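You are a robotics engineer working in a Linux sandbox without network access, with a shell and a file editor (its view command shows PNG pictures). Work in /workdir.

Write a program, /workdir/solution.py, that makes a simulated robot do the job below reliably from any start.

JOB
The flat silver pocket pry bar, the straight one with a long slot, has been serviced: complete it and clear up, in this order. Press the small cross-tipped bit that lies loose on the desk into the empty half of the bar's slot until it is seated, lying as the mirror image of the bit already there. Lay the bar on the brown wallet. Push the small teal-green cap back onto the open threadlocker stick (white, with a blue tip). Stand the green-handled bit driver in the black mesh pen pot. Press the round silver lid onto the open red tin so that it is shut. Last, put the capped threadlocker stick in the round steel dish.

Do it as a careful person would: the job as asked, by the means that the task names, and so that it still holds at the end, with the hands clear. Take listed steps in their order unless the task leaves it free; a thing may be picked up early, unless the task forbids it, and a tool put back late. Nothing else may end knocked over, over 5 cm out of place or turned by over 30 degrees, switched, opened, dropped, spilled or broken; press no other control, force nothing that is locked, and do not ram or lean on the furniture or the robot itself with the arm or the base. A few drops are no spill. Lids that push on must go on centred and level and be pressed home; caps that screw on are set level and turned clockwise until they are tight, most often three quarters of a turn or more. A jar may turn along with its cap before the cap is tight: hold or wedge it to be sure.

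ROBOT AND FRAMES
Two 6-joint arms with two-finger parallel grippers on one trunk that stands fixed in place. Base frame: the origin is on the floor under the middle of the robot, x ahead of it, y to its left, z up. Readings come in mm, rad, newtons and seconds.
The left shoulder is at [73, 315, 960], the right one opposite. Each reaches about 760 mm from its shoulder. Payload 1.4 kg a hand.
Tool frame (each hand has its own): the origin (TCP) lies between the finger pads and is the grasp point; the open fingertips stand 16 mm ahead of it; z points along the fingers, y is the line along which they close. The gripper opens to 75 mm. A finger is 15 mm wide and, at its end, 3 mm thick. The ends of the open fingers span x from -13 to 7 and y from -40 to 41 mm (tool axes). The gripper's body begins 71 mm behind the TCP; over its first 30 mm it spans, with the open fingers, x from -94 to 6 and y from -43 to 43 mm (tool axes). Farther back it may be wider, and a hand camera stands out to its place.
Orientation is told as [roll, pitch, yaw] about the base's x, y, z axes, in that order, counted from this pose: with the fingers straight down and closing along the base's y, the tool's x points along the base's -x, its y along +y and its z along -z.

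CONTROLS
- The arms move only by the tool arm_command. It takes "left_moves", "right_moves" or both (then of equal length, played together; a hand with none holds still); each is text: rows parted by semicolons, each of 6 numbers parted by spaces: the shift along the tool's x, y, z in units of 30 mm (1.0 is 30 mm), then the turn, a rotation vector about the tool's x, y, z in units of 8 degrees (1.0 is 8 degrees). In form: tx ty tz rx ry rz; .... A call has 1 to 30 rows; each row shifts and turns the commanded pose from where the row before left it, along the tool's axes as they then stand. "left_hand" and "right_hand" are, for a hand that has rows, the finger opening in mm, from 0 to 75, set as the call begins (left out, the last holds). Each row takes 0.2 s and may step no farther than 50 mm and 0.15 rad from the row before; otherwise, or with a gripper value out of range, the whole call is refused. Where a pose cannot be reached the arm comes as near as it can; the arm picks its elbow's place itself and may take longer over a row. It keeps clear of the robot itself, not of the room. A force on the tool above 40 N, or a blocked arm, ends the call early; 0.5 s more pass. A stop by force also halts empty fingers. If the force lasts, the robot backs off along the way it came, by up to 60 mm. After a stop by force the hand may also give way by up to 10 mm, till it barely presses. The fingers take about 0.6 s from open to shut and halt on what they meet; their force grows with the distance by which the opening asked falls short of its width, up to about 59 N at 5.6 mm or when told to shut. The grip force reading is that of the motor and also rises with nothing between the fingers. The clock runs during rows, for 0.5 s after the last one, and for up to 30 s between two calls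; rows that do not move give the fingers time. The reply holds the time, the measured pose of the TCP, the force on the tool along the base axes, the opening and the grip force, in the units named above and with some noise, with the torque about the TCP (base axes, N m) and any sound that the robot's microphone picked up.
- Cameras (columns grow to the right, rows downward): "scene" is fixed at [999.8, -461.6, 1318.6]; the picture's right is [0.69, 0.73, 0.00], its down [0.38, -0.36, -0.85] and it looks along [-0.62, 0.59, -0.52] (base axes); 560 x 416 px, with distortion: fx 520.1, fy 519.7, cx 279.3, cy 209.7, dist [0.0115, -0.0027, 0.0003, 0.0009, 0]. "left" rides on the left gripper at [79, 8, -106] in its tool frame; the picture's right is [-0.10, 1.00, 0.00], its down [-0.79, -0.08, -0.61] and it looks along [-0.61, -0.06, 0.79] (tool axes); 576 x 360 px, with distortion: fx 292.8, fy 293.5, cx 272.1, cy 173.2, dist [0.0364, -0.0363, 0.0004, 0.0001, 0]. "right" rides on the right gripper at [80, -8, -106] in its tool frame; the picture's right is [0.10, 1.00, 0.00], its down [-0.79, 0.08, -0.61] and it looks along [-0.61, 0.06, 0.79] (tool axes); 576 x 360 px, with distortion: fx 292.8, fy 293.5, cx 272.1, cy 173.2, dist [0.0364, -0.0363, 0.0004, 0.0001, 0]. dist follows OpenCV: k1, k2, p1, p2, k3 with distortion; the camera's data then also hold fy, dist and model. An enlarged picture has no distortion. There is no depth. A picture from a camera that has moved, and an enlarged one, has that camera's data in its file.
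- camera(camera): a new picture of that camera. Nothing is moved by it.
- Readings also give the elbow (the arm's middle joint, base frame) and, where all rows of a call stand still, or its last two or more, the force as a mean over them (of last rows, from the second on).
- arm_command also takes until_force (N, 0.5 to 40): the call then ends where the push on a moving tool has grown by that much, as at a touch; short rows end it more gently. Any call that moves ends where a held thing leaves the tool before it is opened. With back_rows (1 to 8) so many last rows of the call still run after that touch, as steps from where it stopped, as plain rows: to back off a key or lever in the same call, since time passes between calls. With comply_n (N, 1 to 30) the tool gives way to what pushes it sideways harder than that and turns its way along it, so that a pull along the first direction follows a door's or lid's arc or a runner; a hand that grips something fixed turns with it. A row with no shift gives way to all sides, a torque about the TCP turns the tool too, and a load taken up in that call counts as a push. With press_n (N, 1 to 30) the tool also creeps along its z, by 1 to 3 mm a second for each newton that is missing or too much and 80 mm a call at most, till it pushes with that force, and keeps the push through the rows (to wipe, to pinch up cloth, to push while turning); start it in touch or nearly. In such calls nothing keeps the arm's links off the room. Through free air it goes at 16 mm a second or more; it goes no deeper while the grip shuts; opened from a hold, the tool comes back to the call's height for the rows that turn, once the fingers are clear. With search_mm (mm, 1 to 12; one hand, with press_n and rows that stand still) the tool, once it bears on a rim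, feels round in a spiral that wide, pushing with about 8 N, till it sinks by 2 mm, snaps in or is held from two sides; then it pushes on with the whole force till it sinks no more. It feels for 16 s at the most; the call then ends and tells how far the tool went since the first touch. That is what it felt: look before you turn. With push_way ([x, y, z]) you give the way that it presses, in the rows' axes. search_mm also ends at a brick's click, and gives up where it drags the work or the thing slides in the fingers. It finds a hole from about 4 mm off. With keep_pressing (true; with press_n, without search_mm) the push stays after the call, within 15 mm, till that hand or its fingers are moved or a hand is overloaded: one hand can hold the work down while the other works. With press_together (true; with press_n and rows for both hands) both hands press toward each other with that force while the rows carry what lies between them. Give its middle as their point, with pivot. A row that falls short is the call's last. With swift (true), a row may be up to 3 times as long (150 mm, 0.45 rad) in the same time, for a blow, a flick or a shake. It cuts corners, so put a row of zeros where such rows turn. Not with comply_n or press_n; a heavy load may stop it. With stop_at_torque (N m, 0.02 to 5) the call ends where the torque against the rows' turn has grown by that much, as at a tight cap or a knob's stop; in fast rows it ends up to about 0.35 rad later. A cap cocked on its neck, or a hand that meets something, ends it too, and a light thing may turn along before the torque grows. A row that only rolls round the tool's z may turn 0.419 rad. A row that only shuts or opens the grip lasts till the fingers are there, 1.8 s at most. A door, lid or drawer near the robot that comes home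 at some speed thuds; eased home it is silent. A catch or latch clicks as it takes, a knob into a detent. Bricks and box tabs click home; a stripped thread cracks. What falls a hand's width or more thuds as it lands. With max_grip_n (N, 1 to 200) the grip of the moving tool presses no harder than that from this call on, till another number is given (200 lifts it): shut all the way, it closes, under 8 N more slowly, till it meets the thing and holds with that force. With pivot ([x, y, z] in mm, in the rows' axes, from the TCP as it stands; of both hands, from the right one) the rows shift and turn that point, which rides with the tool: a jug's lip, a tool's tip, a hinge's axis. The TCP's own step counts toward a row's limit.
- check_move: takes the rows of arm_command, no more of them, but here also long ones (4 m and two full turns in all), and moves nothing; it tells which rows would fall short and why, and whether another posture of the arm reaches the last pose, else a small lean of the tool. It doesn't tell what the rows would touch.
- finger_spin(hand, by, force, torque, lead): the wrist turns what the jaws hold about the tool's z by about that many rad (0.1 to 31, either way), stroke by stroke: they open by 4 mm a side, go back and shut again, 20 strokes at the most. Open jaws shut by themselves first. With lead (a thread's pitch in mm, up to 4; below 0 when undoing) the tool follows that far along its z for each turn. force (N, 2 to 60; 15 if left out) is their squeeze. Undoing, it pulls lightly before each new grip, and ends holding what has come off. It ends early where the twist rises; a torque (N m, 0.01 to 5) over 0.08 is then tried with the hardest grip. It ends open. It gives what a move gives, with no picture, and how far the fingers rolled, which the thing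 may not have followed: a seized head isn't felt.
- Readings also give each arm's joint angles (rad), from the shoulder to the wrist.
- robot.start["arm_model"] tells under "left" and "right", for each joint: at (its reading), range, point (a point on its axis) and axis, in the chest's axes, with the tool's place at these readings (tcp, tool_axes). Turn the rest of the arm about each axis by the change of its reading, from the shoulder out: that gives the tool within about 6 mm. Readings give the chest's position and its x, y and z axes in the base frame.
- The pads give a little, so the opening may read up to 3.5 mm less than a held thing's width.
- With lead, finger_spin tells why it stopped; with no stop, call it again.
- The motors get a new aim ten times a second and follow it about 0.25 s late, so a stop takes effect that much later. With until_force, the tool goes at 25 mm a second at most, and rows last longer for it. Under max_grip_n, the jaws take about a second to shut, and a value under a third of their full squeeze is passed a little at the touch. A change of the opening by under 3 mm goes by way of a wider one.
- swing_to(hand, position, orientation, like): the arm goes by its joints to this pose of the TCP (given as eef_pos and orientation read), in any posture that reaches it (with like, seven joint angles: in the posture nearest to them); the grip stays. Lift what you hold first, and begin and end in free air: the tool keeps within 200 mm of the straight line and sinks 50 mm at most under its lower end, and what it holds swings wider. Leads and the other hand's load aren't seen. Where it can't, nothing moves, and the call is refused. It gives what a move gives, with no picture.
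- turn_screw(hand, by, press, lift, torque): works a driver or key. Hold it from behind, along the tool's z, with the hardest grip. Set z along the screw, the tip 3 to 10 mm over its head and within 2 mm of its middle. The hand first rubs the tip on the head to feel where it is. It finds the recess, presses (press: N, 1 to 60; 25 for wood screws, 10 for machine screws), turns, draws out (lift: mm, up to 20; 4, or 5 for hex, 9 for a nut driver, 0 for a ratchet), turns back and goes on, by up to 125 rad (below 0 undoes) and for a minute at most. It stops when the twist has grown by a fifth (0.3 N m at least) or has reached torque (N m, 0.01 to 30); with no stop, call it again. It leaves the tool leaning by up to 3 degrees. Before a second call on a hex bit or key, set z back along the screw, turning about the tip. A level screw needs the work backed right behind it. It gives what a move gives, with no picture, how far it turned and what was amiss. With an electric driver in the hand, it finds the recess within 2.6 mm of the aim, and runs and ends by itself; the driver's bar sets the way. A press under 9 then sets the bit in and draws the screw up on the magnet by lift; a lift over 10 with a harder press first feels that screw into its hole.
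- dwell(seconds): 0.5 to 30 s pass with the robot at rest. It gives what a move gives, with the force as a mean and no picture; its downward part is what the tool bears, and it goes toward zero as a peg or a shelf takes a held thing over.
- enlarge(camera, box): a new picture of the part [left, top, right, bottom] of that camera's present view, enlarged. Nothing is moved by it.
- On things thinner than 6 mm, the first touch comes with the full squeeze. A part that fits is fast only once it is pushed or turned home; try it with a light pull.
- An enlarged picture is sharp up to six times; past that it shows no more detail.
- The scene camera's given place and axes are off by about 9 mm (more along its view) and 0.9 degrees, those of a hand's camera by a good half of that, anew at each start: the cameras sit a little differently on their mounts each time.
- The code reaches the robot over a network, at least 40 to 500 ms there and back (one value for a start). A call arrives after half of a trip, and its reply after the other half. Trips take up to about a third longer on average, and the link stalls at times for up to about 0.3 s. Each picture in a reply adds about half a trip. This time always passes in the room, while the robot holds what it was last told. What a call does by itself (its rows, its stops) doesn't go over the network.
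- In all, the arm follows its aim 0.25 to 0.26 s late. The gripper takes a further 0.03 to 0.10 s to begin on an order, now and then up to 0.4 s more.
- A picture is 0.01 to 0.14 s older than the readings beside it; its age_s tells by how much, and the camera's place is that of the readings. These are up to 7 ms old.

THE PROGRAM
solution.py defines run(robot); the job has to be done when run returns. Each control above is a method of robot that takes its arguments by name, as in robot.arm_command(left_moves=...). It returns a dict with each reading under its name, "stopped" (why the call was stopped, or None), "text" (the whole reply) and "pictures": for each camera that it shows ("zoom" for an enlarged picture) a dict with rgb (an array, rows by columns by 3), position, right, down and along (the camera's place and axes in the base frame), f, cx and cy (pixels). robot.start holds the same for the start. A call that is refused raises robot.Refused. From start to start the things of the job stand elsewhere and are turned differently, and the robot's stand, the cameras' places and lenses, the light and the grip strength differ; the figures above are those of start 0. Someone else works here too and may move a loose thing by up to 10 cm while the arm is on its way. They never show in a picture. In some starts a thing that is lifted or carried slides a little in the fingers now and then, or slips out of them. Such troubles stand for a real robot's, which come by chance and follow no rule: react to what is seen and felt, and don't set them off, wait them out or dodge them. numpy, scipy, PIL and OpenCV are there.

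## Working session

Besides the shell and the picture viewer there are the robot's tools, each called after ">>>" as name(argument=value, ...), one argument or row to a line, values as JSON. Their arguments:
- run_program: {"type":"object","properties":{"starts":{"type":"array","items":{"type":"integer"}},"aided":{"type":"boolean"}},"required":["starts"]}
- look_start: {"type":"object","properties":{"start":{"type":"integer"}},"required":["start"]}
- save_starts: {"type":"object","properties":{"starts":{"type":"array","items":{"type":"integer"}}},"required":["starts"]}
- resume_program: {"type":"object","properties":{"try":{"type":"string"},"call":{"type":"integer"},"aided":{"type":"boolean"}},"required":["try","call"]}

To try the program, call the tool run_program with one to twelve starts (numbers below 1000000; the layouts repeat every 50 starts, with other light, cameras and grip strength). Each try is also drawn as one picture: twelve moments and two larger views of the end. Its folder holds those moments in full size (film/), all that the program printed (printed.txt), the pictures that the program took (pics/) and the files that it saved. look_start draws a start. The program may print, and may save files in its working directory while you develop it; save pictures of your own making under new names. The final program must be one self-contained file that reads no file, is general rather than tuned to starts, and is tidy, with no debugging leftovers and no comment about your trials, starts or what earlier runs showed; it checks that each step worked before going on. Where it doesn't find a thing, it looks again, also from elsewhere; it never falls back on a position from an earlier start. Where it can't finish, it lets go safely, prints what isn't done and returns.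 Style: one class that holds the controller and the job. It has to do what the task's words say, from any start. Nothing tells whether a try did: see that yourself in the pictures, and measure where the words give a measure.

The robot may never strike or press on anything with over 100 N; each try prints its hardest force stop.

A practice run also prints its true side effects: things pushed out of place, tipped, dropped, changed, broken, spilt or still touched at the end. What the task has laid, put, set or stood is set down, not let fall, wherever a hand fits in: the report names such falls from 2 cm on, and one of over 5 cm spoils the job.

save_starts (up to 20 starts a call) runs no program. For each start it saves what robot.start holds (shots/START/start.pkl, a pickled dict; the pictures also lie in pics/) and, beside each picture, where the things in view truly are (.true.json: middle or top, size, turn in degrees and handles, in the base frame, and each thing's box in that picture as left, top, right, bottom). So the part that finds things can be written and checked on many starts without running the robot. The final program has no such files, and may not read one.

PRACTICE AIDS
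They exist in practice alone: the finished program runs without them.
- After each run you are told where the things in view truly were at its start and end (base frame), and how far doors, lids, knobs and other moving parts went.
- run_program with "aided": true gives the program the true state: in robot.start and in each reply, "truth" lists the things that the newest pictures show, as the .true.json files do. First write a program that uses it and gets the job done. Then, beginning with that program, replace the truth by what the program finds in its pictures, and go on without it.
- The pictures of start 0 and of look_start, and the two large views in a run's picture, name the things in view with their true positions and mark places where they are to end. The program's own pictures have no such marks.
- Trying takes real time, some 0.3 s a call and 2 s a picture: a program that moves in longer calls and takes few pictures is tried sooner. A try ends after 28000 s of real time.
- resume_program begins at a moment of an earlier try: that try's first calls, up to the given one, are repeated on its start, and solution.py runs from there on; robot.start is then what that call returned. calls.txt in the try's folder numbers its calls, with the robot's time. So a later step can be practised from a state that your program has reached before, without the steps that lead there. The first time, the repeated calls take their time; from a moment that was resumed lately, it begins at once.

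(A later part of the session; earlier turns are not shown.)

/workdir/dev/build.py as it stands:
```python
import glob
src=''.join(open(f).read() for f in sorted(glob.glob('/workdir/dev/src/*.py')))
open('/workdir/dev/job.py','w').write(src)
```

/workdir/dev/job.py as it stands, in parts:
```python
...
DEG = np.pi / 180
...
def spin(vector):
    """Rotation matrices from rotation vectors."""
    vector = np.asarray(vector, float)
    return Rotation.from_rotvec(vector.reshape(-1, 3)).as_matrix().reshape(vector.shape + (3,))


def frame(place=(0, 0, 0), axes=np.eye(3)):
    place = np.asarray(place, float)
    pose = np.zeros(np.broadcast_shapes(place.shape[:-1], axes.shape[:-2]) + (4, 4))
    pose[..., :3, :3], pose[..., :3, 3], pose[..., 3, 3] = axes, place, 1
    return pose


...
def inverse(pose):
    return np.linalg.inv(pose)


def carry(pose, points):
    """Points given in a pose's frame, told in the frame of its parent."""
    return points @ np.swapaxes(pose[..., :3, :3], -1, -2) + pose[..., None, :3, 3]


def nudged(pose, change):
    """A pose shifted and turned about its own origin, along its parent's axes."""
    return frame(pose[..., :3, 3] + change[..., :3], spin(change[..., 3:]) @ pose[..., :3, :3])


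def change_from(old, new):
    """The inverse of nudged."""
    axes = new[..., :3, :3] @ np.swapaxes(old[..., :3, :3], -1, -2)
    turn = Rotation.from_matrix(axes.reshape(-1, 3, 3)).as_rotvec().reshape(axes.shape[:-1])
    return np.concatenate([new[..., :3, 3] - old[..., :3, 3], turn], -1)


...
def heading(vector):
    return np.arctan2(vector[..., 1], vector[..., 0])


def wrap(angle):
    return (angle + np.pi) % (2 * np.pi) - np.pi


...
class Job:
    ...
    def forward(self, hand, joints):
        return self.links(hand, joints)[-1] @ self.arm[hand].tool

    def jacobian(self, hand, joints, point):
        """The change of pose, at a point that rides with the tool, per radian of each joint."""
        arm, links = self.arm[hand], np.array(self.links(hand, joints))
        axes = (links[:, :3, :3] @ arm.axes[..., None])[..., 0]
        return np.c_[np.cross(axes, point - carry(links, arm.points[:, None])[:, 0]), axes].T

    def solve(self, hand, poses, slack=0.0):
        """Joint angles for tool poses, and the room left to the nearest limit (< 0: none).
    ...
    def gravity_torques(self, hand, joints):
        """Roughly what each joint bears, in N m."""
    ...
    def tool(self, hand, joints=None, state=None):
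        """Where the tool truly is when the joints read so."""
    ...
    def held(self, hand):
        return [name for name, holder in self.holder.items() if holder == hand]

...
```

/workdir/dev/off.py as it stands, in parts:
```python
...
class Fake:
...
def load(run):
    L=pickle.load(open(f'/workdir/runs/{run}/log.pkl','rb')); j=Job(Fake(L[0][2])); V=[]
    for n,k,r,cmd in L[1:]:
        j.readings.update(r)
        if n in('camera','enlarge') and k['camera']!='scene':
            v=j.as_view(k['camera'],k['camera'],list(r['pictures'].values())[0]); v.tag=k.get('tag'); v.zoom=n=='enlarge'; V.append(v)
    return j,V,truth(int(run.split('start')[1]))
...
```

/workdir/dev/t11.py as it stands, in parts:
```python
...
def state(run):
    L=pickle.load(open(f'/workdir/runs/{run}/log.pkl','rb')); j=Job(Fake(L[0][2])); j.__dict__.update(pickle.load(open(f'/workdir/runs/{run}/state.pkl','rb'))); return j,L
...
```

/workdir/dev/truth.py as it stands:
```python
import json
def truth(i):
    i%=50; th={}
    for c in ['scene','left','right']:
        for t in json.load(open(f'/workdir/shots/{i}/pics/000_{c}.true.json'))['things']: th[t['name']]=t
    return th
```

```bash
cd /workdir; cat dev/src/70_handle.py; cat dev/off.py dev/show.sh
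```

```text
    # ------------------------------------------------------------ handling

    @staticmethod
    def grasps(name):
        """Tool poses in a thing's frame by which it can be picked up, and their costs."""
        grip = GRIPS[name]
        yaws = AROUND if SHAPES[name].radius else [np.pi, 0]
        yaw, spot, tilt, lean = combinations(yaws, range(len(grip.spots)), grip.tilts, grip.leans)
        spot = np.array(grip.spots, float)[spot]
        poses = pointing(yaw, tilt * DEG, lean * DEG)
        poses[:, :3, 3] = spot[:, :3] - poses[:, :3, :3] @ (FINGERTIP - grip.depth * Z)
        tips = np.vstack([finger(side, grip.opening)[0][:4] for side in (-1, 1)])
        poses[:, 2, 3] += np.maximum(grip.floor - carry(poses, tips)[..., 2].min(1), 0)
        return poses, spot[:, 3] + (tilt ** 2 + 16 * lean ** 2) / grip.ease ** 2

    def taking(self, name, pose):
        """For each hand and grasp, the cost of taking a thing up from this pose or of leaving it there.

        An arm wavers most along its reach, so the fingers had better close across it.
        """
        grip, ignore = GRIPS[name], [name, HOMES.get(name)] if pose[2, 3] > DESK + 2 else [name]
        grasps, costs = self.grasps(name)
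        poses, play = pose @ grasps, grip.opening - grip.width
        return np.array([costs + self.rate(hand, poses, hand_points(grip.opening), ignore)
                         + 20 / play * abs(np.cos(heading(poses[:, :3, 1]) - heading(pose[:3, 3] - arm.points[0])))
                         for hand, arm in self.arm.items()])

    def plan(self, name):
        """What to pick up so as to bring a thing home, with which hand and grasp, and the halt at
        which to leave it: the thing, or its home, may first have to be set in a handier place."""
        home, grasps, start = HOMES[name], self.grasps(name)[0], self.belief()
        goals, goal_costs = self.goals(name)
        kinds, leans = len(grasps) // (len(AROUND) if SHAPES[name].radius else 1), len(GRIPS[name].leans)

        @cache
        def placing(hand, kind, _home_pose):
            squared = grasps[kind * leans + leans // 2]
            return np.min(goal_costs + self.rate_goals(HANDS[hand], name, squared, goals)) * (1 + (name in JOINS))

        def homeward(limit):
            cost, best = self.taking(name, self.pose(name)), (limit, None)
            for hand, grasp in zip(*np.unravel_index(np.argsort(cost, None), cost.shape)):
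                if cost[hand, grasp] >= best[0]:
                    break
                total = cost[hand, grasp] + placing(hand, grasp % kinds // leans, self.pose(home).tobytes())
                best = min(best, (total, (hand, grasp)), key=FIRST)
            return best

        least, choice = homeward(np.inf)
        best = name, choice, None
        for mover in (name, home) if home in GRIPS else (name,):
            here = self.taking(mover, self.pose(mover))
            for detour, pose in self.halts(mover):
                if detour + here.min() + 2 < least:
                    first = detour + here + self.taking(mover, pose)
                    self.believe(mover, pose)
                    second, onward = homeward(least - first.min()) if first.min() < least else (0, None)
                    self.accept(start)
                    if onward:
                        least, best = first.min() + second, (mover, divmod(first.argmin(), first.shape[1]), pose)
                        if second < 3.5:
                            break
        mover, choice, halt = best
        if choice is None:
            self.forget(name)
            self.forget(home)
            raise Setback(f"no hand can take the {name} to the {home}")
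        return mover, HANDS[choice[0]], self.grasps(mover)[0][choice[1]], halt

    def halts(self, name):
        """Free poses on the desk, between a thing and the others, and the cost of going by them."""
        start, found = self.pose(name), []
        ways = [(self.pose(other) - start)[:3, 3] * [1, 1, 0] for other in self.anchor if other not in self.holder]
        for far in (30, 70, 120, 190):
            bearings = {round(heading(way) / 0.4): way / norm(way) for way in ways if norm(way) > far}
            for bearing, turn in zip(*combinations(list(bearings), np.arange(-135, 181, 45) * DEG)):
                pose = nudged(start, np.r_[far * bearings[bearing], turn * Z])
                pose[2, 3] = DESK
                if self.clearance(pose[None], hull_points(SHAPES[name]), [name, "desk"])[0] > 25:
                    found.append((2 + far / 200 + abs(turn) / 4, pose))
        return sorted(found, key=FIRST)

    def rate_goals(self, hand, name, grasp, goals):
        home = HOMES[name]
        load = carry(inverse(grasp), hull_points(SHAPES[name]))
        poses = self.pose(home) @ goals @ grasp
        ignore = [name] if home in WALLS else [name, home]
        return self.rate(hand, poses, np.vstack([hand_points(GRIPS[name].opening), load]), ignore, GRIPS[name].rise)

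    def goals(self, name):
        """Poses in the frame of its home at which a thing may be let go, and their costs."""
        if name == "bit":
            roll = np.arange(-2, 3)
            return SEAT @ turned(X, roll * 4 * DEG, (0, 0, 3.2)), roll ** 2
        if name == "bar":
            return raised(turned(Z, AROUND), 18), 0.5 * np.sin(AROUND) ** 2
        if name == "driver":
            turn, lean, way = combinations(AROUND, [0, 12 * DEG, 22 * DEG], AROUND[::3])
            upright = turned(Z, turn) @ turned(Y, np.pi / 2) @ frame([0, 0, -11.5])
            leaning = turned(Z, way) @ frame(np.outer(-58 * np.tan(lean), X)) @ turned(Y, lean) @ turned(Z, -way)
            return raised(leaning @ raised(upright, 61), 4), lean
        if name == "capped stick":
            turn, far, way = combinations(AROUND, [0, 18, 36], AROUND[::3])
            places = np.c_[far * np.cos(way), far * np.sin(way), np.full(len(far), 13.5)]
            return frame(places) @ turned(Z, turn), far / 50
        return raised(turned(Z, AROUND), {"cap": 55.6, "lid": 54.5}[name]), np.zeros(len(AROUND))

    def align(self, hand, pose_of, names, across, height=1.5):
        """Look and correct in turn, until a look leaves nothing to correct."""
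        self.settle(hand, pose_of(), 1.5 * across, height)
        for _ in range(3):
            for name in names:
                self.look(hand, name)
            if not self.settle(hand, pose_of(), across, height):
                return
        if norm(change_from(self.tool(hand), pose_of())[:2]) > 3 * across:
            raise Setback(f"the {hand} arm does not settle")

    def feel_desk(self, hand):
        """Tell the filter that the fingertips touch the desk."""
        self.visit(hand, self.joints(hand))
        tool, slopes = self.linearise(lambda states: self.tool(hand, None, states), self.state)
        tips = carry(tool, np.vstack([finger(side, self.width(hand))[0][:4] for side in (-1, 1)]))
        tip = tips[tips[:, 2].argmin()]
        fit = self.weigh(self.state, slopes, np.r_[Z, np.cross(tip - tool[:3, 3], Z)][None],
                         DESK - tip[2:], np.array([4.0]))
        if fit.surprise < 16:
            self.accept(fit)

    def pick(self, name, hand, grasp):
        def above(height):
            return raised(self.pose(name) @ grasp, height)

        grip = GRIPS[name]
        top = max(SHAPES[name].top - carry(grasp, FINGERTIP)[0, 2], 0)
        self.use(hand)
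        self.grip(hand, grip.opening)
        self.travel(hand, above(top + 40))
        self.look(hand, name)
        self.align(hand, lambda: above(top + 8), [name], min((grip.opening - grip.width) / 7, 2), 3)
        if grip.floor:
            self.align(hand, lambda: above(0), [name], 1.6, 1.6)
        else:
            self.settle(hand, above(3), 1.0)
            if self.descend(hand, above(0), 8):
                self.feel_desk(hand)
            self.relax(hand)
            self.look(hand, name)
        self.grip(hand, 0, max_grip_n=grip.force)
        if not self.spans(hand, name):
            self.grip(hand, grip.opening)
            self.doubt(name, SHIFTED)
            raise Setback(f"the {name} was not caught")
        self.take(name, hand)
        self.slide(hand, raised(self.tool(hand), 15), 6)
        if not self.spans(hand, name):
            raise Setback(f"the {name} has slipped out")

    def take(self, name, hand):
        """From now on the thing rides with the tool, between whose fingers it has been centred."""
        pose = inverse(self.tool(hand)) @ self.pose(name)
        if not SHAPES[name].radius:
            side = np.sign(pose[1, 1])
            pose = nudged(pose, np.r_[0, 0, 0, np.cross(pose[:3, 1], side * Y)])
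        middle = carry(pose, SHAPES[name].middle)[0]
        self.taken_at[name], self.holder[name] = self.pose(name), hand
        self.believe(name, nudged(pose, -middle[1] * np.eye(6)[1]), TAKEN)

    def spans(self, hand, name):
        """Whether the fingers stand as far apart as a thing is wide."""
        return -4.5 < self.width(hand) - GRIPS[name].width < 3

    def rake(self, name):
        """Draw a flat thing that lies too far off toward an arm, with the fingers as a rake."""
        form, opening = SHAPES[name], min(SHAPES[name].half[0], 55)
        yaw, tilt, far = combinations([-90 * DEG, 90 * DEG], np.arange(15, 51, 5) * DEG, [25, 40, 55])
        starts = turned(Z, yaw) @ frame([form.half[1] + 12, 0, 2.5]) @ pointing(0.0, tilt) @ frame([-7, 0, -16])
        drawn = self.pose(name) @ frame(np.outer(-far * np.sin(yaw), Y))
        crowded = self.clearance(drawn, hull_points(form), [name, "desk"]) < 15
        costs = np.array([self.rate(hand, self.pose(name) @ starts, hand_points(opening), [name]) + tilt
                          + norm(drawn[:, :3, 3] - arm.points[0]) / 15 for hand, arm in self.arm.items()])
        costs[:, crowded] = np.inf
        if np.isfinite(costs.min()):
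            side, best = divmod(costs.argmin(), len(far))
            hand = HANDS[side]
            self.use(hand)
            self.grip(hand, opening)
            self.travel(hand, raised(self.pose(name) @ starts[best], 45))
            self.look(hand, name)
            self.align(hand, lambda: raised(self.pose(name) @ starts[best], 15), [name], 2.5, 3)
            self.settle(hand, self.pose(name) @ starts[best], 3, 1.2)
            self.slide(hand, drawn[best] @ frame(-12 * np.sin(yaw[best]) * Y) @ starts[best], 5)
            self.slide(hand, raised(self.tool(hand), 30), 8)
            self.believe(name, drawn[best])
            self.look(hand, name)

    def fetch(self, name):
        """Pick a thing up with a grasp that suits its home, if need be after setting it elsewhere."""
        for thing in {name, HOMES[name]} & {"bar", "bit"}:
            if self.taking(thing, self.pose(thing)).min() > 8:
                self.rake(thing)
        for _ in range(3):
            mover, hand, grasp, halt = self.plan(name)
            self.pick(mover, hand, grasp)
            if halt is None:
                return
            self.put_down(mover, halt)
        raise Setback(f"no grasp of the {name} suits the {HOMES[name]}")

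    def hold(self, name):
        """Have a thing, and nothing else, in a hand and know how it sits there; gives the hand."""
        for other in set(self.holder) - {name}:
            self.put_down(other, self.taken_at[other])
        self.need(name, HOMES[name])
        if name not in self.holder:
            self.fetch(name)
        hand = self.holder[name]
        self.doubt(name, SLID)
        if not self.measure(hand, name):
            self.put_down(name, self.taken_at[name])
            raise Setback(f"the {name} sits badly in the hand")
        return hand

    def hover(self, name):
        """Carry a held thing above its home; gives the goal."""
        hand, (goals, costs) = self.holder[name], self.goals(name)
        costs = costs + self.rate_goals(hand, name, inverse(self.in_parent(name)), goals)
        if np.isinf(costs.min()):
            self.put_down(name, self.taken_at[name])
            raise Setback(f"the {name} cannot be taken to the {HOMES[name]} as it is held")
        self.use(hand)
        self.travel(hand, self.tool_for(name, goals[costs.argmin()], GRIPS[name].rise))
        self.doubt(name, SLID)
        self.look(hand, name)
        return goals[costs.argmin()]

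    def bring(self, name):
        """Fetch a thing, carry it above its home and measure both; gives the hand and the goal."""
        hand, goal = self.hold(name), self.hover(name)
        self.look(hand, HOMES[name])
        return hand, goal

    def tool_for(self, name, goal, height=0.0):
        """The tool's pose that holds a thing this high above its goal."""
        return raised(self.pose(HOMES[name]) @ goal @ inverse(self.in_parent(name)), height)

    def release(self, name, opening, rise):
        """Let go of a thing and take the fingers away from it."""
        hand, pose = self.holder[name], self.pose(name)
        self.relax(hand)
        del self.holder[name]
        self.believe(name, pose, TAKEN)
        self.grip(hand, opening)
        self.slide(hand, raised(self.tool(hand), rise), 8)

    def set_down(self, name, pose, rise):
        """Lower a held thing until it is borne, with the tool about at this pose, and let go."""
        hand = self.holder[name]
        self.settle(hand, raised(pose, 5), 2, 2)
        self.descend(hand, pose, 8)
        self.release(name, GRIPS[name].opening, rise)

    def put_down(self, name, place):
        """Set a held thing down on the desk."""
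        hand = self.holder[name]
        self.use(hand)
        self.travel(hand, raised(place @ inverse(self.in_parent(name)), 35))
        self.doubt(name, SLID)
        self.measure(hand, name)
        self.set_down(name, place @ inverse(self.in_parent(name)), SHAPES[name].top + 25)
        self.believe(name, place)
        self.look(hand, name)

    def push_home(self, hand, name, goal, axes):
        """Press on a thing with the shut fingertips until it snaps home; if it sits badly, rub it over."""
        joint = JOINS[name]
        for count, spot in enumerate(joint.spots):
            if count or name != "bit":
                self.grip(hand, max(self.width(hand), 40))
                self.look(hand, HOMES[name])
                self.measure(hand, name)
            pose, seat = (frame(carry(where, spot)[0] - axes @ FINGERTIP, axes)
                          for where in (self.pose(name), self.pose(HOMES[name]) @ goal))
            self.grip(hand, 0)
            self.travel(hand, raised(pose, 12))
            self.settle(hand, raised(pose, 4), 0.9)
            self.descend(hand, pose, 8)
            if not self.snapped and norm((seat - pose)[:2, 3]) > 1.5:
                seat[2, 3] = self.tool(hand)[2, 3] - 1
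                self.settle(hand, seat, 0.9, 3)
            self.press(hand, seat, joint.newtons)
            self.slide(hand, raised(self.tool(hand), 25), 8)
            if self.snapped:
                return
            self.doubt(name, PLACED)
        raise Setback(f"the {name} did not snap home")

    def join(self, name):
        """Bring a thing to its home, set it on and press it until it is heard to snap in."""
        joint = JOINS[name]
        if not self.snapped:
            hand, goal = self.bring(name)
            for height, across in zip(joint.heights, (1.2, 0.8)):
                self.align(hand, lambda: self.tool_for(name, goal, height), [name, HOMES[name]], across, 1.2)
            pose = self.tool_for(name, goal)
            if name != "bit":
                self.descend(hand, pose, 3)
            if name == "cap":
                if not self.snapped and self.sunk(hand, pose) < -7:
                    raise Setback("the cap caught on the stick's tip")
                self.press(hand, pose, joint.newtons)
        if name in self.holder:
            self.release(name, joint.opening, joint.clear)
        if not self.snapped:
            self.believe(name, self.pose(HOMES[name]) @ raised(goal, joint.proud), PLACED)
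            self.push_home(hand, name, goal, pose[:3, :3])
        self.forget(name)

    def offset(self, name):
        """Where a thing is, seen from its home."""
        return (inverse(self.pose(HOMES[name])) @ self.pose(name))[:3, 3]
"""offline helpers"""
import sys; sys.path.insert(0,'/workdir/dev')
import build, pickle, numpy as np, cv2
import job; from job import *
from truth import truth
np.set_printoptions(precision=2,suppress=True,linewidth=200)
NAMES={'bar':'pocket pry bar','bit':'cross bit','wallet':'wallet','cap':'threadlocker cap','stick':'threadlocker stick','driver':'magnetic bit handle','pot':'pen pot','tin':'lever-lid tin','lid':'tin lid','dish':'steel parts dish'}
class Fake:
    def __init__(s,start): s.start=start
def true_pose(T,n):
    t=T[NAMES[n]]; return frame([*t['centre'][:2],DESK],spin(Z*(t['yaw']+(180 if n=='bit' else 0))*DEG))
def load(run):
    L=pickle.load(open(f'/workdir/runs/{run}/log.pkl','rb')); j=Job(Fake(L[0][2])); V=[]
    for n,k,r,cmd in L[1:]:
        j.readings.update(r)
        if n in('camera','enlarge') and k['camera']!='scene':
            v=j.as_view(k['camera'],k['camera'],list(r['pictures'].values())[0]); v.tag=k.get('tag'); v.zoom=n=='enlarge'; V.append(v)
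    return j,V,truth(int(run.split('start')[1]))
def draw(j,v,names,state=None,im=None,col=(0,255,0),up=1):
    state=j.state if state is None else state
    if im is None: im=cv2.resize(v.rgb[:,:,::-1].copy(),None,fx=up,fy=up,interpolation=cv2.INTER_CUBIC)
    for n in names:
        p,d,s=j.outline(n,v,state)
        if len(p):
            u=project(v,carry(inverse(j.eye(v,state))@j.pose(n,state,v),p))
            for a in (u+0.5)*up-0.5: cv2.circle(im,(int(a[0]*16),int(a[1]*16)),10,col,-1,cv2.LINE_AA,4)
    return im
def tile(ims,cols,path='/workdir/view/m.png',sc=1):
    H=max(i.shape[0] for i in ims);W=max(i.shape[1] for i in ims); o=np.zeros((H*-(-len(ims)//cols),W*cols,3),np.uint8)
    for k,i in enumerate(ims): o[k//cols*H:k//cols*H+i.shape[0],k%cols*W:k%cols*W+i.shape[1]]=i
    cv2.imwrite(path,cv2.resize(o,None,fx=sc,fy=sc,interpolation=cv2.INTER_AREA))
def label(im,t): cv2.putText(im,t,(3,14),0,0.45,(0,255,255),1); return im
#!/bin/bash
# show.sh run from to [pattern]
awk -v a=$2 -v b=$3 '$1>=a && $1<=b' /workdir/runs/$1/out.txt | grep -E "${4:-.}" | sed -E 's/^ *([0-9]+) +[0-9]+ /\1 /; s/match //; s/\[ +/[/g; s/ +/ /g; s/est //; s/true/T/' | cut -c1-130
```

```bash
cd /workdir; cat > dev/law.py <<'E'
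from off import *
from scipy.optimize import least_squares
import sys
def data(run):
    L=pickle.load(open(f'/workdir/runs/{run}/log.pkl','rb')); j=Job(Fake(L[0][2]))
    hand,o,out=pickle.load(open(f'/workdir/runs/{run}/held.pkl','rb'))
    st=pickle.load(open(f'/workdir/runs/{run}/state.pkl','rb'))
    return j,hand,o,out,st
if __name__=='__main__':
  for run in ('022_start2','022_start6'):
    j,hand,o,out,st=data(run); print(run,hand,o,len(out)); e=st['state'][j.part[hand]]; print(e[:6]/DEG,e[12:15],e[15:18]/DEG)
    for q,rp,t0,t1,est,w in sorted(out,key=lambda x:x[0][2])[::3]:
        print((q/DEG).round(), np.array(t1['centre'])-carry(rp,o)[0], np.array(t1['centre'])-t0['centre'], t1['yaw'],t1['tilt'],w)
E
cd dev; python law.py
```

```text
022_start2 left [ 4.79  0.22 16.13] 70
[ 0.16 -1.1   0.23 -9.14 -0.49  3.78] [-18.58  -1.23   6.75] [0.37 1.11 0.  ]
[-14.  59.  37.  63.  91.  17.] [-4.71  5.46  9.85] [0. 0. 0.] -43.0 9 67.3
[ 15.  66.  43. -14.  64.  -3.] [-39.25   3.29  36.74] [ -4.   1. -20.] -126.0 67 67.3
[ 7. 54. 46. 60. 90.  1.] [-4.15 -1.59  9.69] [0. 0. 0.] -79.0 3 67.3
[20. 39. 52. 69. 88. -5.] [-3.48 -9.6   9.8 ] [0. 0. 0.] -97.0 3 67.3
[-18.  40.  57.  64.  81. -46.] [-1.31  8.93 11.32] [0. 0. 0.] -100.0 12 67.3
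[-31.  40.  59.  70.  91. -28.] [-0.78 17.3   4.37] [0. 0. 1.] -67.0 11 67.3
[ 27.  40.  66.  15. 107.   5.] [-15.4   -6.51  30.66] [0. 0. 0.] -87.0 42 67.3
[-10.  39.  72.  49.  84. -22.] [ 1.58  4.14 10.87] [0. 0. 0.] -85.0 4 67.3
[-17.  26.  73.  80.  95. -15.] [ 3.49  9.95 -1.87] [0. 0. 0.] -69.0 18 67.3
[ -18.   33.   81.   70.   70. -100.] [-2.04 11.5   3.69] [-1.  0.  0.] -153.0 8 67.3
[ 7. 25. 88. 47. 92. 26.] [ 2.97 -2.03 14.08] [0. 0. 0.] -55.0 13 67.3
[ 23.  39.  92. -35. 133.   8.] [-25.7    1.33  35.92] [ 0.  0. -1.] -64.0 67 67.3
[-3. 19. 94. 55. 91. 35.] [4.89 4.06 9.15] [ 0. -1.  0.] -36.0 15 67.3
[  1.  15. 101.  66.  91.  66.] [6.07 2.97 0.85] [0. 1. 0.] -8.0 24 67.3
[  7.  17. 105.  40.  80. -21.] [ 1.63 -5.03 11.69] [0. 0. 0.] -103.0 2 67.3
[-18.  16. 107.  41. 101.  29.] [ 4.44 12.21 11.19] [0. 0. 0.] -24.0 5 67.3
[-27.  25. 113. -42.  62.  -7.] [-26.65  -0.53  36.77] [0. 0. 0.] -85.0 66 67.3
[ 18.   9. 114.  47. 108.  50.] [ 3.92 -8.41  7.53] [0. 0. 0.] -38.0 4 67.3
[-33.   8. 115.  60.  92.  52.] [ 1.64 23.36 -1.54] [0. 0. 0.] 11.0 21 67.3
[ 23.   5. 120.  35.  87.   4.] [ -1.08 -12.78  12.27] [0. 0. 0.] -94.0 7 67.3
[-36.   2. 123.  39.  77. -36.] [-1.96 19.07  9.69] [0. 0. 0.] -75.0 3 67.3
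[-14.  -2. 128.  37.  80. -33.] [2.1  7.39 9.88] [0. 0. 0.] -93.0 5 67.3
[  4.  -4. 130.  35.  93.  -0.] [ 3.67 -2.97 11.27] [0. 0. 0.] -75.0 3 67.3
[ -9.  -7. 155. -47.  27. -11.] [-29.09   1.08  26.94] [0. 1. 0.] -137.0 64 67.3
022_start6 left [ 1.45  0.22 14.58] 70
[-0.45 -0.81  0.79  3.32  0.65  0.65] [ 1.36 -4.51 -4.96] [-0.2  -0.49  0.  ]
[-33.  53.  30.  62.  66. -17.] [  3.44 -11.62 -12.07] [0. 0. 0.] -78.0 33 68.2
[-35.  54.  44.  76.  99.  72.] [ -0.63 -11.72  -6.8 ] [ 0.  0. -1.] 18.0 4 68.7
[  2.  51.  51.  74.  94. -33.] [-0.48 -3.58 -3.48] [-4.  0. -3.] -119.0 9 68.4
[ 6. 48. 55. 36. 92.  4.] [  2.66   0.74 -11.88] [0. 0. 0.] -86.0 30 68.4
[13. 46. 59. 64. 89.  1.] [-0.    5.86 -3.99] [0. 0. 0.] -101.0 1 68.7
[ 11.  30.  65.  65.  88. -27.] [ 1.3   1.41 -7.21] [-1.  0.  0.] -119.0 11 68.0
[ 16.  33.  74.  37. 108.   6.] [  4.79   5.74 -10.78] [0. 0. 0.] -83.0 31 68.0
[  7.  33.  82.  59.  82. -31.] [ 1.42  0.3  -2.5 ] [0. 0. 0.] -123.0 6 68.5
[-21.  33.  83.  61.  94. -41.] [ 3.45 -9.14 -2.59] [0. 0. 0.] -101.0 8 68.0
[ 23.  28.  86.  11.  61. -13.] [  6.2    5.45 -18.11] [-1.  0.  0.] -142.0 50 68.7
[ 17.  28.  91.  68.  86. -63.] [ 1.68  1.24 -0.95] [ 0. -1.  0.] -161.0 14 68.2
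[-29.  25.  94.  59.  88.  26.] [ 3.43 -7.29 -2.21] [0. 0. 0.] -28.0 8 68.4
[23. 11. 95. 54. 92. -9.] [ 1.25  7.55 -7.87] [0. 0. 0.] -119.0 11 68.7
[-30.  24.  96.  26. 111.  32.] [  2.88  -7.16 -10.93] [0. 0. 0.] -16.0 31 68.4
[-12.  19.  99.  62.  86.  -2.] [ 3.41 -4.39 -2.15] [-1.  0.  0.] -70.0 10 67.7
[ 30.  -1. 101.  60.  86. -13.] [ 5.25  6.19 -6.91] [ 0. -1.  0.] -126.0 11 68.3
[ 11.  14. 102.  23.  89. -16.] [  3.22  -0.37 -11.7 ] [0. 0. 0.] -107.0 31 68.0
[  1.  16. 106.  47.  88.  15.] [ 2.79  0.55 -4.61] [0. 0. 0.] -70.0 4 68.5
[-10.  19. 108.  67. 149. 109.] [1.97 0.9  4.02] [0. 0. 0.] 24.0 55 68.2
[ 26.  15. 109.  44.  89.  35.] [ 7.4  11.18 -5.81] [0. 0. 0.] -74.0 6 68.2
[ -9.  -4. 117.  58.  88. -17.] [ 2.56 -4.85 -3.39] [0. 0. 0.] -90.0 0 68.0
[-35.   7. 121.  13.  81. -19.] [  6.31 -11.59 -12.1 ] [0. 0. 0.] -68.0 30 68.0
[ 14.  -1. 126.  46.  97.  61.] [ 2.25  7.83 -5.23] [0. 0. 0.] -36.0 4 68.5
[-17.  12. 138. -53. 131.   3.] [ 11.7   -2.26 -14.7 ] [0. 1. 0.] -31.0 77 68.3
```

```bash
cd /workdir; cat > dev/law2.py <<'E'
from law import *
def jac(j,hand,Q):
    P=j.forward(hand,Q); return np.array([j.jacobian(hand,q,p[:3,3]) for q,p in zip(Q,P)]),P
def fit(run,model,n,prior,show=False,key=3):
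    j,hand,o,out,st=D[run]
    Q=np.array([x[0] for x in out]); C=np.array([x[key]['centre'] for x in out],float); TI=np.array([x[key]['tilt'] for x in out],float); YW=np.array([x[key]['yaw'] for x in out],float)
    G=j.gravity_torques(hand,Q); J,P=jac(j,hand,Q)
    A0=inverse(j.tool(hand,Q[0]))
    R0=st['anchor']['lid'][:3,:3]
    def pose(p): return model(j,hand,Q,G,J,P,p[6:])
    def res(p):
        T=pose(p)@frame(o+p[:3],spin(p[3:6]*DEG)@R0)
        r=T[:,:3,3]-C
        t=np.arccos(np.clip(T[:,2,2],-1,1))/DEG-TI
        y=wrap(heading(T[:,:3,0])-YW*DEG)/DEG*(TI<50)
        return r,t,y
    def f(p):
        r,t,y=res(p); return np.r_[r.ravel()/0.6,t/0.6,y/0.6,p/np.r_[5,5,5,20,20,200,prior]]
    best=None
    for z in (0,90,180,-90):
        p0=np.zeros(6+n); p0[5]=z
        s=least_squares(f,p0,loss='soft_l1')
        if best is None or s.cost<best.cost: best=s
    r,t,y=res(best.x)
    print(run,model.__name__,'cost %.0f'%best.cost,'rms',np.sqrt((r**2).mean(0)),'tilt %.2f yaw %.2f'%(t.std(),y.std())); print('   ',best.x)
    if show:
        for k in np.argsort(Q[:,2]): print(k,(Q[k]/DEG).round(),r[k].round(1),t[k].round(1),y[k].round(1))
    return best.x,r,Q
D={r:data(r) for r in('022_start2','022_start6')}
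def base(j,hand,Q,G,p): return Q+p[:6]*DEG+(USUAL_FLEX+p[6:12]*DEG)*G
def plain(j,hand,Q,G,J,P,p): return j.forward(hand,base(j,hand,Q,G,p))
def foot(j,hand,Q,G,J,P,p):
    f=frame(j.arm[hand].points[0]); return nudged(f,np.r_[p[12:15],p[15:18]*DEG])@inverse(f)@plain(j,hand,Q,G,J,P,p)
def shift(j,hand,Q,G,J,P,p): return frame(p[12:15])@plain(j,hand,Q,G,J,P,p)
def kappa(j,hand,Q,G,J,P,p):
    T=plain(j,hand,Q,G,J,P,p); T[:,:3,3]+=-p[12]*(T-P)[:,:3,3]; return T
PR=np.r_[np.full(6,10),np.full(6,0.5)]
if __name__=='__main__':
  for run in D:
    fit(run,plain,12,PR); fit(run,shift,15,np.r_[PR,50,50,50]); fit(run,foot,18,np.r_[PR,50,50,50,3,3,3]); fit(run,kappa,13,np.r_[PR,2])
E
cd dev; time python law2.py
```

```text
022_start2 plain cost 1531 rms [8.54 8.34 2.84] tilt 0.98 yaw 0.34
    [  0.45  -1.01  -3.39  39.67  -0.66  81.28  -0.34 -10.74  11.34  -8.7    0.5    2.98  -0.     0.41  -0.55  -1.07  -1.04   0.  ]
022_start2 shift cost 271 rms [2.45 1.39 0.89] tilt 0.34 yaw 0.34
    [ -2.07  -1.01   0.03  38.83   0.33  80.79   0.02  -2.44   0.15  -7.06  -0.54   2.89   0.     0.05  -0.03  -0.28  -0.28   0.   -31.67   5.04  -6.4 ]
022_start2 foot cost 260 rms [2.4  1.43 0.81] tilt 0.32 yaw 0.34
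    [ -2.08  -1.01   0.34  38.84   0.38  80.8    0.05  -1.39   0.2   -7.12  -0.46   2.9    0.     0.05  -0.05  -0.23  -0.11   0.   -31.56   5.09  -6.27  -0.06  -1.01  -0.  ]
022_start2 kappa cost 1520 rms [8.32 8.37 2.83] tilt 1.00 yaw 0.34
    [ -0.47  -1.29  -4.27  40.27   0.18  81.21  -0.42 -12.07  13.49  -9.79   0.44   3.13   0.     0.46  -0.7   -1.38  -1.68   0.     0.18]
022_start6 plain cost 1005 rms [2.73 6.77 1.56] tilt 0.62 yaw 1.61
    [-3.67  0.1   2.72  8.09  0.46 81.08  0.19  5.15 -7.63  3.86  0.41 -0.57  0.   -0.28  0.66 -0.36 -1.26  0.  ]
022_start6 shift cost 251 rms [1.16 1.19 0.79] tilt 0.38 yaw 1.61
    [-5.03 -0.15  1.22  7.62 -0.13 82.18 -0.07 -2.15  0.2   4.74  0.47  0.18  0.    0.05  0.01 -0.02 -0.37  0.   19.95 -1.94 -9.37]
022_start6 foot cost 240 rms [1.13 1.17 0.68] tilt 0.35 yaw 1.60
    [-5.15 -0.16  1.71  7.67 -0.26 82.21 -0.05 -0.74 -0.17  4.66  0.52  0.23  0.    0.03  0.05  0.02 -0.25  0.   19.73 -2.03 -8.51  0.03 -1.04  0.01]
022_start6 kappa cost 1005 rms [2.74 6.77 1.55] tilt 0.62 yaw 1.61
    [-3.67  0.09  2.63  8.17  0.53 81.1   0.19  4.97 -7.23  3.7   0.41 -0.54 -0.   -0.28  0.62 -0.35 -1.3   0.   -0.05]
real	0m5.935s
user	0m6.095s
sys	0m0.068s
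```

```bash
cd /workdir; cat > dev/law3.py <<'E'
from law2 import *
def damped(j,hand,Q,G,J,P,p):
    W=np.diag([1,1,1,*[abs(p[16])*100+1]*3])
    A=W@J; lam=(p[15]*10)**2
    d=(np.swapaxes(A,1,2)@np.linalg.solve(A@np.swapaxes(A,1,2)+lam*np.eye(6),np.broadcast_to(np.r_[p[12:15],0,0,0][:,None],(len(Q),6,1))))[...,0]
    return j.forward(hand,base(j,hand,Q,G,p)+d)
if __name__=='__main__':
  for run in D:
    fit(run,shift,15,np.r_[PR,50,50,50],show=run.endswith('2'))
E
cd dev; time python law3.py
```

```text
022_start2 shift cost 271 rms [2.45 1.39 0.89] tilt 0.34 yaw 0.34
    [ -2.07  -1.01   0.03  38.83   0.33  80.79   0.02  -2.44   0.15  -7.06  -0.54   2.89   0.     0.05  -0.03  -0.28  -0.28   0.   -31.67   5.04  -6.4 ]
16 [-14.  59.  37.  63.  91.  17.] [7.8 3.6 1.4] 0.2 -0.3
38 [ -6.  57.  40.  76.  71. -62.] [7.7 1.6 1.2] 0.1 -0.2
18 [-9. 55. 42. 62. 97. 27.] [5.8 3.1 0.5] -0.1 -0.4
3 [ 15.  66.  43. -14.  64.  -3.] [10.  -3.8 -3.3] -0.2 0.0
53 [-2. 51. 43. 86. 89. 40.] [4.6 1.6 2.1] 0.0 -0.2
31 [  6.  56.  45.  43.  71. -27.] [ 5.7 -2.2 -0.3] -0.6 0.1
60 [ 7. 54. 46. 60. 90.  1.] [ 5.8 -2.7  0.8] 0.5 -0.2
48 [-8. 51. 50. 57. 92. -7.] [ 3.7 -1.1 -0.5] -0.6 0.1
23 [  1.  43.  51.  76. 107.  58.] [ 1.2 -0.7  0.7] 0.3 -0.1
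13 [20. 39. 52. 69. 88. -5.] [ 0.6 -1.2  1.1] -0.3 -0.9
1 [ -6.  45.  56.  19. 104.   1.] [ 1.8  1.8 -1.2] 0.0 -0.5
59 [-15.  46.  57.  18.  97.   8.] [ 2.9 -0.3 -0.7] 0.4 0.3
65 [-18.  40.  57.  64.  81. -46.] [-0.2  0.1  0.5] -0.4 0.7
19 [-15.  44.  57.  66.  75. -43.] [0.7 0.4 0.1] -0.2 0.0
11 [18. 37. 59. 87. 96. 15.] [0.5 0.6 0.6] 0.1 0.3
55 [-31.  40.  59.  70.  91. -28.] [-0.  -0.3  1. ] 0.7 0.0
67 [ 13.  40.  60.  66. 105.  58.] [ 1.1 -0.8  0.3] -0.2 0.7
5 [ -3.  40.  63.  58.  87. -20.] [ 0.4  0.8 -0.6] 0.1 -0.3
21 [ 27.  40.  66.  15. 107.   5.] [ 0.  -2.3 -0.3] 0.0 -0.5
37 [ 5. 37. 67. 57. 90. -5.] [0.8 1.4 0.3] -0.5 0.6
57 [-13.  29.  67.  66.  98.  23.] [-1.7 -1.5  0.9] -0.5 0.2
40 [-10.  39.  72.  49.  84. -22.] [0.3 1.4 0.2] 0.2 0.5
51 [ 7. 26. 72. 74. 98. 16.] [-1.7  0.9  0.2] -0.0 0.7
35 [ 12.  23.  73.  85.  91. -18.] [-2.5  1.1  0.5] -0.2 0.3
7 [-17.  26.  73.  80.  95. -15.] [-2.2 -0.6  0.4] 0.1 -0.3
0 [-4. 36. 78. 46. 86.  6.] [ 0.7  1.5 -1.1] -0.2 -0.2
20 [-21.  34.  80.  53. 106.  39.] [-1.   1.4 -0.3] -0.5 0.1
58 [ -18.   33.   81.   70.   70. -100.] [ 0.1  0.3 -0. ] 0.3 0.4
63 [-14.  23.  86.  41. 119.  52.] [-0.9  1.4  0.2] 0.3 0.2
17 [ -2.  14.  87.  70.  89. -22.] [-2.6 -1.1  0. ] 0.1 -0.5
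29 [ 7. 25. 88. 47. 92. 26.] [-0.8 -1.2 -0.3] -0.0 -0.5
47 [-25.  22.  89.  30.  99.  14.] [-0.2 -1.2  0.7] -0.0 0.4
66 [  7.  29.  89.  43.  85. -17.] [ 1.  -1.3 -1.1] -0.1 0.2
15 [ 23.  39.  92. -35. 133.   8.] [ 1.  -3.3 -2.8] -0.4 -0.0
6 [ -7.  27.  93.  42.  83. -16.] [ 0.2  0.3 -1.1] -0.5 0.2
33 [-30.  21.  93.  33.  66. -40.] [-1.5  0.9  1. ] 0.3 0.3
41 [-3. 19. 94. 55. 91. 35.] [-0.4 -0.6 -0.8] 0.3 -0.2
24 [-24.  24.  96.  41.  84.  -7.] [-0.7  0.6  0.3] -0.4 -0.3
56 [-29.  22.  99.  43.  79. -36.] [ 1.  -1.3  0.2] 0.3 -0.4
45 [  1.  15. 101.  66.  91.  66.] [-0.9  0.4  0.1] -0.0 -0.2
28 [-27.  20. 102.  41.  79. -25.] [0.  1.5 0. ] 0.1 0.4
61 [-32.   7. 105.  51.  78. -42.] [-0.9 -0.7  0.9] 0.7 0.0
12 [  7.  17. 105.  40.  80. -21.] [-0.7  0.5 -0.9] 0.5 0.1
39 [ 27.   4. 106.  34.  71. -11.] [-2.   0.1  1. ] 0.4 -0.6
62 [ 17.  17. 107.  39.  95.  21.] [ 0.1 -1.  -0.4] -0.2 0.1
22 [-18.  16. 107.  41. 101.  29.] [-0.   0.7 -0.8] 0.1 0.2
8 [  6.  15. 108.  37.  88. -18.] [ 0.  -1.2 -0.5] -0.3 -0.3
27 [ 31.   3. 113.  54.  92.  21.] [-0.7  0.6  0.4] 0.1 -0.4
69 [-27.  25. 113. -42.  62.  -7.] [-0.   2.8 -0.3] 0.7 0.0
30 [  5.  10. 113.  48.  72. -73.] [-0.9 -0.  -0.4] -0.5 -0.2
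50 [ 10.  11. 113.  39.  78. -29.] [ 0.1 -1.5 -0.5] 0.3 -0.0
52 [ 18.   9. 114.  47. 108.  50.] [-0.4 -0.9 -0.6] 0.4 -0.1
42 [ -5.   9. 114.  40.  77. -21.] [ 0.2  0.9 -0.2] 0.1 -0.0
68 [-11.   9. 114.  49. 109.  62.] [-0.9  1.6 -0.1] -0.1 0.5
49 [-33.   8. 115.  60.  92.  52.] [-0.3  0.3 -0. ] 0.2 0.3
2 [  1.  10. 115.  35.  89.  -1.] [-0.6 -0.9 -1.2] -0.3 -0.7
10 [ 34.   6. 120.  34.  91.  -9.] [-0.2 -0.8  0.6] -0.4 -0.2
34 [ 23.   5. 120.  35.  87.   4.] [-0.2 -0.5 -0.5] -0.1 0.2
54 [ -0.   4. 122.  34.  91.  -6.] [ 0.1 -0.8 -0.4] 0.1 -0.6
36 [ 26.   2. 123.  43.  74. -57.] [-1.1 -1.4 -0.2] -0.4 0.1
46 [-36.   2. 123.  39.  77. -36.] [ 0.3  0.9 -0. ] 0.3 0.3
32 [-20.   3. 123.  34.  86.  -2.] [0.3 0.7 0.4] 0.1 0.2
44 [ 10.  -1. 126.  35.  85.  -1.] [-0.3  0.5 -0.2] 0.6 0.0
26 [-14.  -2. 128.  37.  80. -33.] [-0.1  0.1  0.4] 0.0 -0.2
14 [ 18.  -4. 128.  41.  76. -38.] [-0.   0.2 -0.4] 0.1 -0.0
43 [ 23. -11. 129.  22.  83. -16.] [-1.4 -0.6  1.1] 0.9 0.1
4 [  4.  -4. 130.  35.  93.  -0.] [-0.2  0.2 -0.9] -0.1 -0.5
64 [ -8.  -9. 133.  35.  92.   1.] [ 0.2 -0.7  0.3] 0.3 0.6
25 [ 10. -22. 143.  24. 143.  49.] [-1.6 -1.   0.8] 0.1 0.1
9 [ -9.  -7. 155. -47.  27. -11.] [ 0.4  1.9 -1.9] -0.3 -0.0
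022_start6 shift cost 251 rms [1.16 1.19 0.79] tilt 0.38 yaw 1.61
    [-5.03 -0.15  1.22  7.62 -0.13 82.18 -0.07 -2.15  0.2   4.74  0.47  0.18  0.    0.05  0.01 -0.02 -0.37  0.   19.95 -1.94 -9.37]
real	0m1.602s
user	0m1.761s
sys	0m0.064s
```

```bash
cd /workdir; cat > dev/law3.py <<'E'
from law2 import *
def sgn(Q):
    S=np.sign(np.diff(Q,axis=0,prepend=Q[:1]*0)); return S
def lash(j,hand,Q,G,J,P,p): return frame(p[12:15])@j.forward(hand,base(j,hand,Q,G,p)+sgn(Q)*p[15:21]*DEG)
def dls(J,t,lam,w):
    A=np.diag([1,1,1,w,w,w])@J
    return (np.swapaxes(A,1,2)@np.linalg.solve(A@np.swapaxes(A,1,2)+lam**2*np.eye(6),np.broadcast_to(np.r_[t,0,0,0][:,None],(len(J),6,1))))[...,0]
def damped(j,hand,Q,G,J,P,p):
    return j.forward(hand,base(j,hand,Q,G,p)+sgn(Q)*p[15:21]*DEG+dls(J,p[12:15],p[21]*10+20,1000*np.exp(p[22])))
def footlash(j,hand,Q,G,J,P,p):
    f=frame(j.arm[hand].points[0]); return nudged(f,np.r_[p[12:15],p[21:24]*DEG])@inverse(f)@j.forward(hand,base(j,hand,Q,G,p)+sgn(Q)*p[15:21]*DEG)
if __name__=='__main__':
  for run in D:
    fit(run,lash,21,np.r_[PR,50,50,50,np.ones(6)])
    fit(run,footlash,24,np.r_[PR,50,50,50,np.ones(6),3,3,3])
    fit(run,damped,23,np.r_[PR,50,50,50,np.ones(6),10,3],show=run.endswith('2'))
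E
cd dev; time python law3.py | awk 'NR<=30 || NR>76'
```

```text
022_start2 lash cost 203 rms [2.34 0.75 0.78] tilt 0.33 yaw 0.34
    [ -1.69  -1.01   0.04  38.93   0.28  80.73   0.06  -1.83  -0.11  -7.24  -0.4    2.91  -0.     0.02  -0.01  -0.35   0.01   0.   -33.06   5.08  -5.08  -0.17   0.    -0.06  -0.02   0.02  -0.04]
022_start2 footlash cost 195 rms [2.3  0.79 0.73] tilt 0.30 yaw 0.34
    [ -1.71  -1.02   0.25  38.93   0.33  80.75   0.07  -1.04  -0.07  -7.25  -0.36   2.92   0.     0.02  -0.03  -0.29   0.12   0.   -32.99   5.08  -5.26  -0.16   0.01  -0.05  -0.02   0.01  -0.03  -0.05
  -0.79  -0.01]
022_start2 damped cost 77 rms [0.38 0.35 0.71] tilt 0.38 yaw 0.34
    [ -1.54  -1.01   0.89  38.79   0.08  80.82   0.03  -1.03   0.38  -8.48  -0.5    2.93   0.    -0.03   0.08  -0.26  -0.13   0.   -31.57   5.2    4.48  -0.14   0.02  -0.02  -0.02  -0.04  -0.04  -1.04
  -1.64]
16 [-14.  59.  37.  63.  91.  17.] [-0.4  0.1  0. ] 0.1 -0.4
38 [ -6.  57.  40.  76.  71. -62.] [ 0.5  0.1 -0.4] -0.0 -0.3
18 [-9. 55. 42. 62. 97. 27.] [-0.1  0.5 -0.4] -0.2 -0.6
3 [ 15.  66.  43. -14.  64.  -3.] [-0.1  0.5 -0.8] -0.0 -0.0
53 [-2. 51. 43. 86. 89. 40.] [-0.1  0.2  0.2] -0.3 -0.3
31 [  6.  56.  45.  43.  71. -27.] [-0.4  0.1 -0.7] -0.7 0.2
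60 [ 7. 54. 46. 60. 90.  1.] [ 0.6 -0.6  0.3] 0.6 0.0
48 [-8. 51. 50. 57. 92. -7.] [-0.1 -0.2 -0.3] -0.4 0.3
23 [  1.  43.  51.  76. 107.  58.] [ 0.1  0.1 -0.3] 0.3 -0.0
13 [20. 39. 52. 69. 88. -5.] [0.7 0.  0.2] -0.1 -0.8
1 [ -6.  45.  56.  19. 104.   1.] [ 0.1 -0.2 -0.7] 0.2 -0.7
59 [-15.  46.  57.  18.  97.   8.] [0.9 0.3 0.2] 0.5 0.3
65 [-18.  40.  57.  64.  81. -46.] [ 0.2 -0.5  0.7] -0.4 0.6
19 [-15.  44.  57.  66.  75. -43.] [ 0.2 -0.4  0.9] -0.0 -0.0
11 [18. 37. 59. 87. 96. 15.] [ 0.2 -0.3 -0.1] -0.1 0.1
55 [-31.  40.  59.  70.  91. -28.] [ 0.7 -0.5  2.1] 0.8 -0.0
67 [ 13.  40.  60.  66. 105.  58.] [ 0.9  0.1 -0.1] -0.1 0.8
5 [ -3.  40.  63.  58.  87. -20.] [-0.3 -0.1 -0.6] 0.1 -0.3
21 [ 27.  40.  66.  15. 107.   5.] [ 0.  -0.3  0.1] 0.1 -0.4
37 [ 5. 37. 67. 57. 90. -5.] [0.3 0.3 0.1] -0.4 0.4
57 [-13.  29.  67.  66.  98.  23.] [-0.4 -0.1  0.7] -0.5 0.3
40 [-10.  39.  72.  49.  84. -22.] [-0.5  0.1  0.9] 0.3 0.4
25 [ 10. -22. 143.  24. 143.  49.] [ 0.1 -0.3 -0.5] -0.2 0.2
9 [ -9.  -7. 155. -47.  27. -11.] [ 0.4 -0.5 -2.3] -0.5 -0.0
022_start6 lash cost 196 rms [1.11 0.75 0.67] tilt 0.38 yaw 1.61
    [-5.49 -0.15  1.24  7.64 -0.18 82.13 -0.04 -1.74 -0.08  4.7   0.56  0.18  0.    0.04  0.01 -0.   -0.26  0.   18.19 -1.87 -8.83 -0.18 -0.07 -0.01 -0.   -0.08 -0.12]
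022_start6 footlash cost 181 rms [1.08 0.69 0.52] tilt 0.36 yaw 1.60
    [-5.54 -0.15  1.56  7.72 -0.27 82.13 -0.03 -0.42 -0.4   4.6   0.6   0.2  -0.    0.03  0.04  0.02 -0.19  0.   18.03 -1.98 -8.36 -0.18 -0.09 -0.02 -0.   -0.07 -0.12  0.02 -1.08  0.  ]
022_start6 damped cost 174 rms [0.76 0.71 0.68] tilt 0.40 yaw 1.60
    [-5.45 -0.25  1.67  7.65 -0.19 82.47 -0.06 -1.36  0.33  4.15  0.58  0.5  -0.    0.01  0.01  0.06 -0.02  0.   18.76 -1.81 -5.59 -0.16 -0.06  0.01 -0.03 -0.09 -0.16 -0.93 -0.19]
real	0m8.062s
user	0m15.876s
sys	0m0.080s
```

```bash
cd /workdir; cat > dev/law4.py <<'E'
from law3 import *
def dfoot(j,hand,Q,G,J,P,p):
    f=frame(j.arm[hand].points[0]); return nudged(f,np.r_[0,0,0,p[23:26]*DEG])@inverse(f)@damped(j,hand,Q,G,J,P,p)
def dshift(j,hand,Q,G,J,P,p):
    f=frame(j.arm[hand].points[0]); return nudged(f,np.r_[p[26:29],p[23:26]*DEG])@inverse(f)@damped(j,hand,Q,G,J,P,p)
def dtrue(j,hand,Q,G,J,P,p):
    J,_=jac(j,hand,base(j,hand,Q,G,p)); return dfoot(j,hand,Q,G,J,P,p)
def dtwist(j,hand,Q,G,J,P,p):
    A=np.diag([1,1,1,*[1000*np.exp(p[22])]*3])@J; lam=p[21]*10+20
    t=np.r_[p[12:15],p[23:26]*DEG*1000*np.exp(p[22])]
    d=(np.swapaxes(A,1,2)@np.linalg.solve(A@np.swapaxes(A,1,2)+lam**2*np.eye(6),np.broadcast_to(t[:,None],(len(J),6,1))))[...,0]
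    return j.forward(hand,base(j,hand,Q,G,p)+sgn(Q)*p[15:21]*DEG+d)
if __name__=='__main__':
  B=np.r_[PR,50,50,50,np.ones(6),10,3]
  for run in D:
    x,r,Q=fit(run,dfoot,26,np.r_[B,3,3,3])
    j,hand,*_=D[run]; Q0=j.arm[hand].at[None]; J,P=jac(j,hand,Q0)
    print('start err',change_from(P,dfoot(j,hand,Q0,j.gravity_torques(hand,Q0),J,P,x[6:]))/[1,1,1,DEG,DEG,DEG])
    fit(run,dshift,29,np.r_[B,3,3,3,10,10,10])
    fit(run,dtwist,26,np.r_[B,3,3,3])
E
cd dev; time python law4.py
```

```text
022_start2 dfoot cost 52 rms [0.37 0.36 0.37] tilt 0.28 yaw 0.34
    [ -1.65  -1.01   1.33  38.72   0.22  80.85   0.05  -0.09   0.49  -8.54  -0.48   2.92  -0.    -0.02   0.04  -0.15   0.17   0.   -31.56   5.32   4.14  -0.14   0.02  -0.01  -0.02  -0.05  -0.04  -1.
  -1.62  -0.14  -1.02  -0.  ]
start err [[-0.07  0.46  0.55 -0.77 -8.47  2.73]]
022_start2 dshift cost 50 rms [0.36 0.35 0.33] tilt 0.29 yaw 0.34
    [ -1.61  -1.02   1.24  38.71   0.21  80.88   0.05  -0.12   0.55  -8.67  -0.49   2.93  -0.    -0.03   0.05  -0.13   0.09   0.   -29.51   6.2   -1.94  -0.13   0.02  -0.01  -0.02  -0.05  -0.05  -1.05
  -1.68  -0.14  -0.9   -0.    -1.9   -0.87   6.29]
022_start2 dtwist cost 73 rms [0.39 0.34 0.69] tilt 0.33 yaw 0.35
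    [ -1.52  -1.02   0.97  38.49   0.39  80.15   0.02  -0.68   0.28  -8.43  -0.45   2.95  -0.    -0.05   0.08  -0.28  -0.17   0.   -31.56   5.12   5.43  -0.14   0.02  -0.02  -0.02  -0.04  -0.05  -1.09
  -2.03  -0.4   -0.48  -0.75]
022_start6 dfoot cost 157 rms [0.77 0.65 0.46] tilt 0.35 yaw 1.60
    [-5.51 -0.24  1.93  7.74 -0.25 82.4  -0.04  0.04 -0.15  4.12  0.61  0.45  0.   -0.    0.05  0.03 -0.01  0.   18.35 -1.92 -5.38 -0.16 -0.08 -0.   -0.03 -0.08 -0.15 -1.39 -1.32 -0.   -1.16  0.  ]
start err [[-0.15  0.44  1.09  0.57  3.66  0.8 ]]
022_start6 dshift cost 156 rms [0.76 0.66 0.47] tilt 0.35 yaw 1.60
    [-5.53 -0.24  1.97  7.72 -0.26 82.41 -0.05 -0.02 -0.05  4.13  0.59  0.46  0.    0.    0.04  0.06  0.02  0.   16.63 -4.33 -2.41 -0.16 -0.08 -0.   -0.03 -0.08 -0.15 -1.58  0.04 -0.03 -1.13  0.    1.83
  2.44 -3.09]
022_start6 dtwist cost 172 rms [0.77 0.69 0.68] tilt 0.38 yaw 1.60
    [-5.46 -0.27  1.69  8.   -0.15 82.78 -0.06 -1.24  0.34  4.17  0.58  0.54  0.    0.   -0.    0.08  0.02  0.   18.81 -1.91 -5.29 -0.16 -0.05  0.01 -0.04 -0.09 -0.16 -0.07  0.81  0.17 -0.35  0.31]
real	0m15.563s
user	0m30.777s
sys	0m0.064s
```

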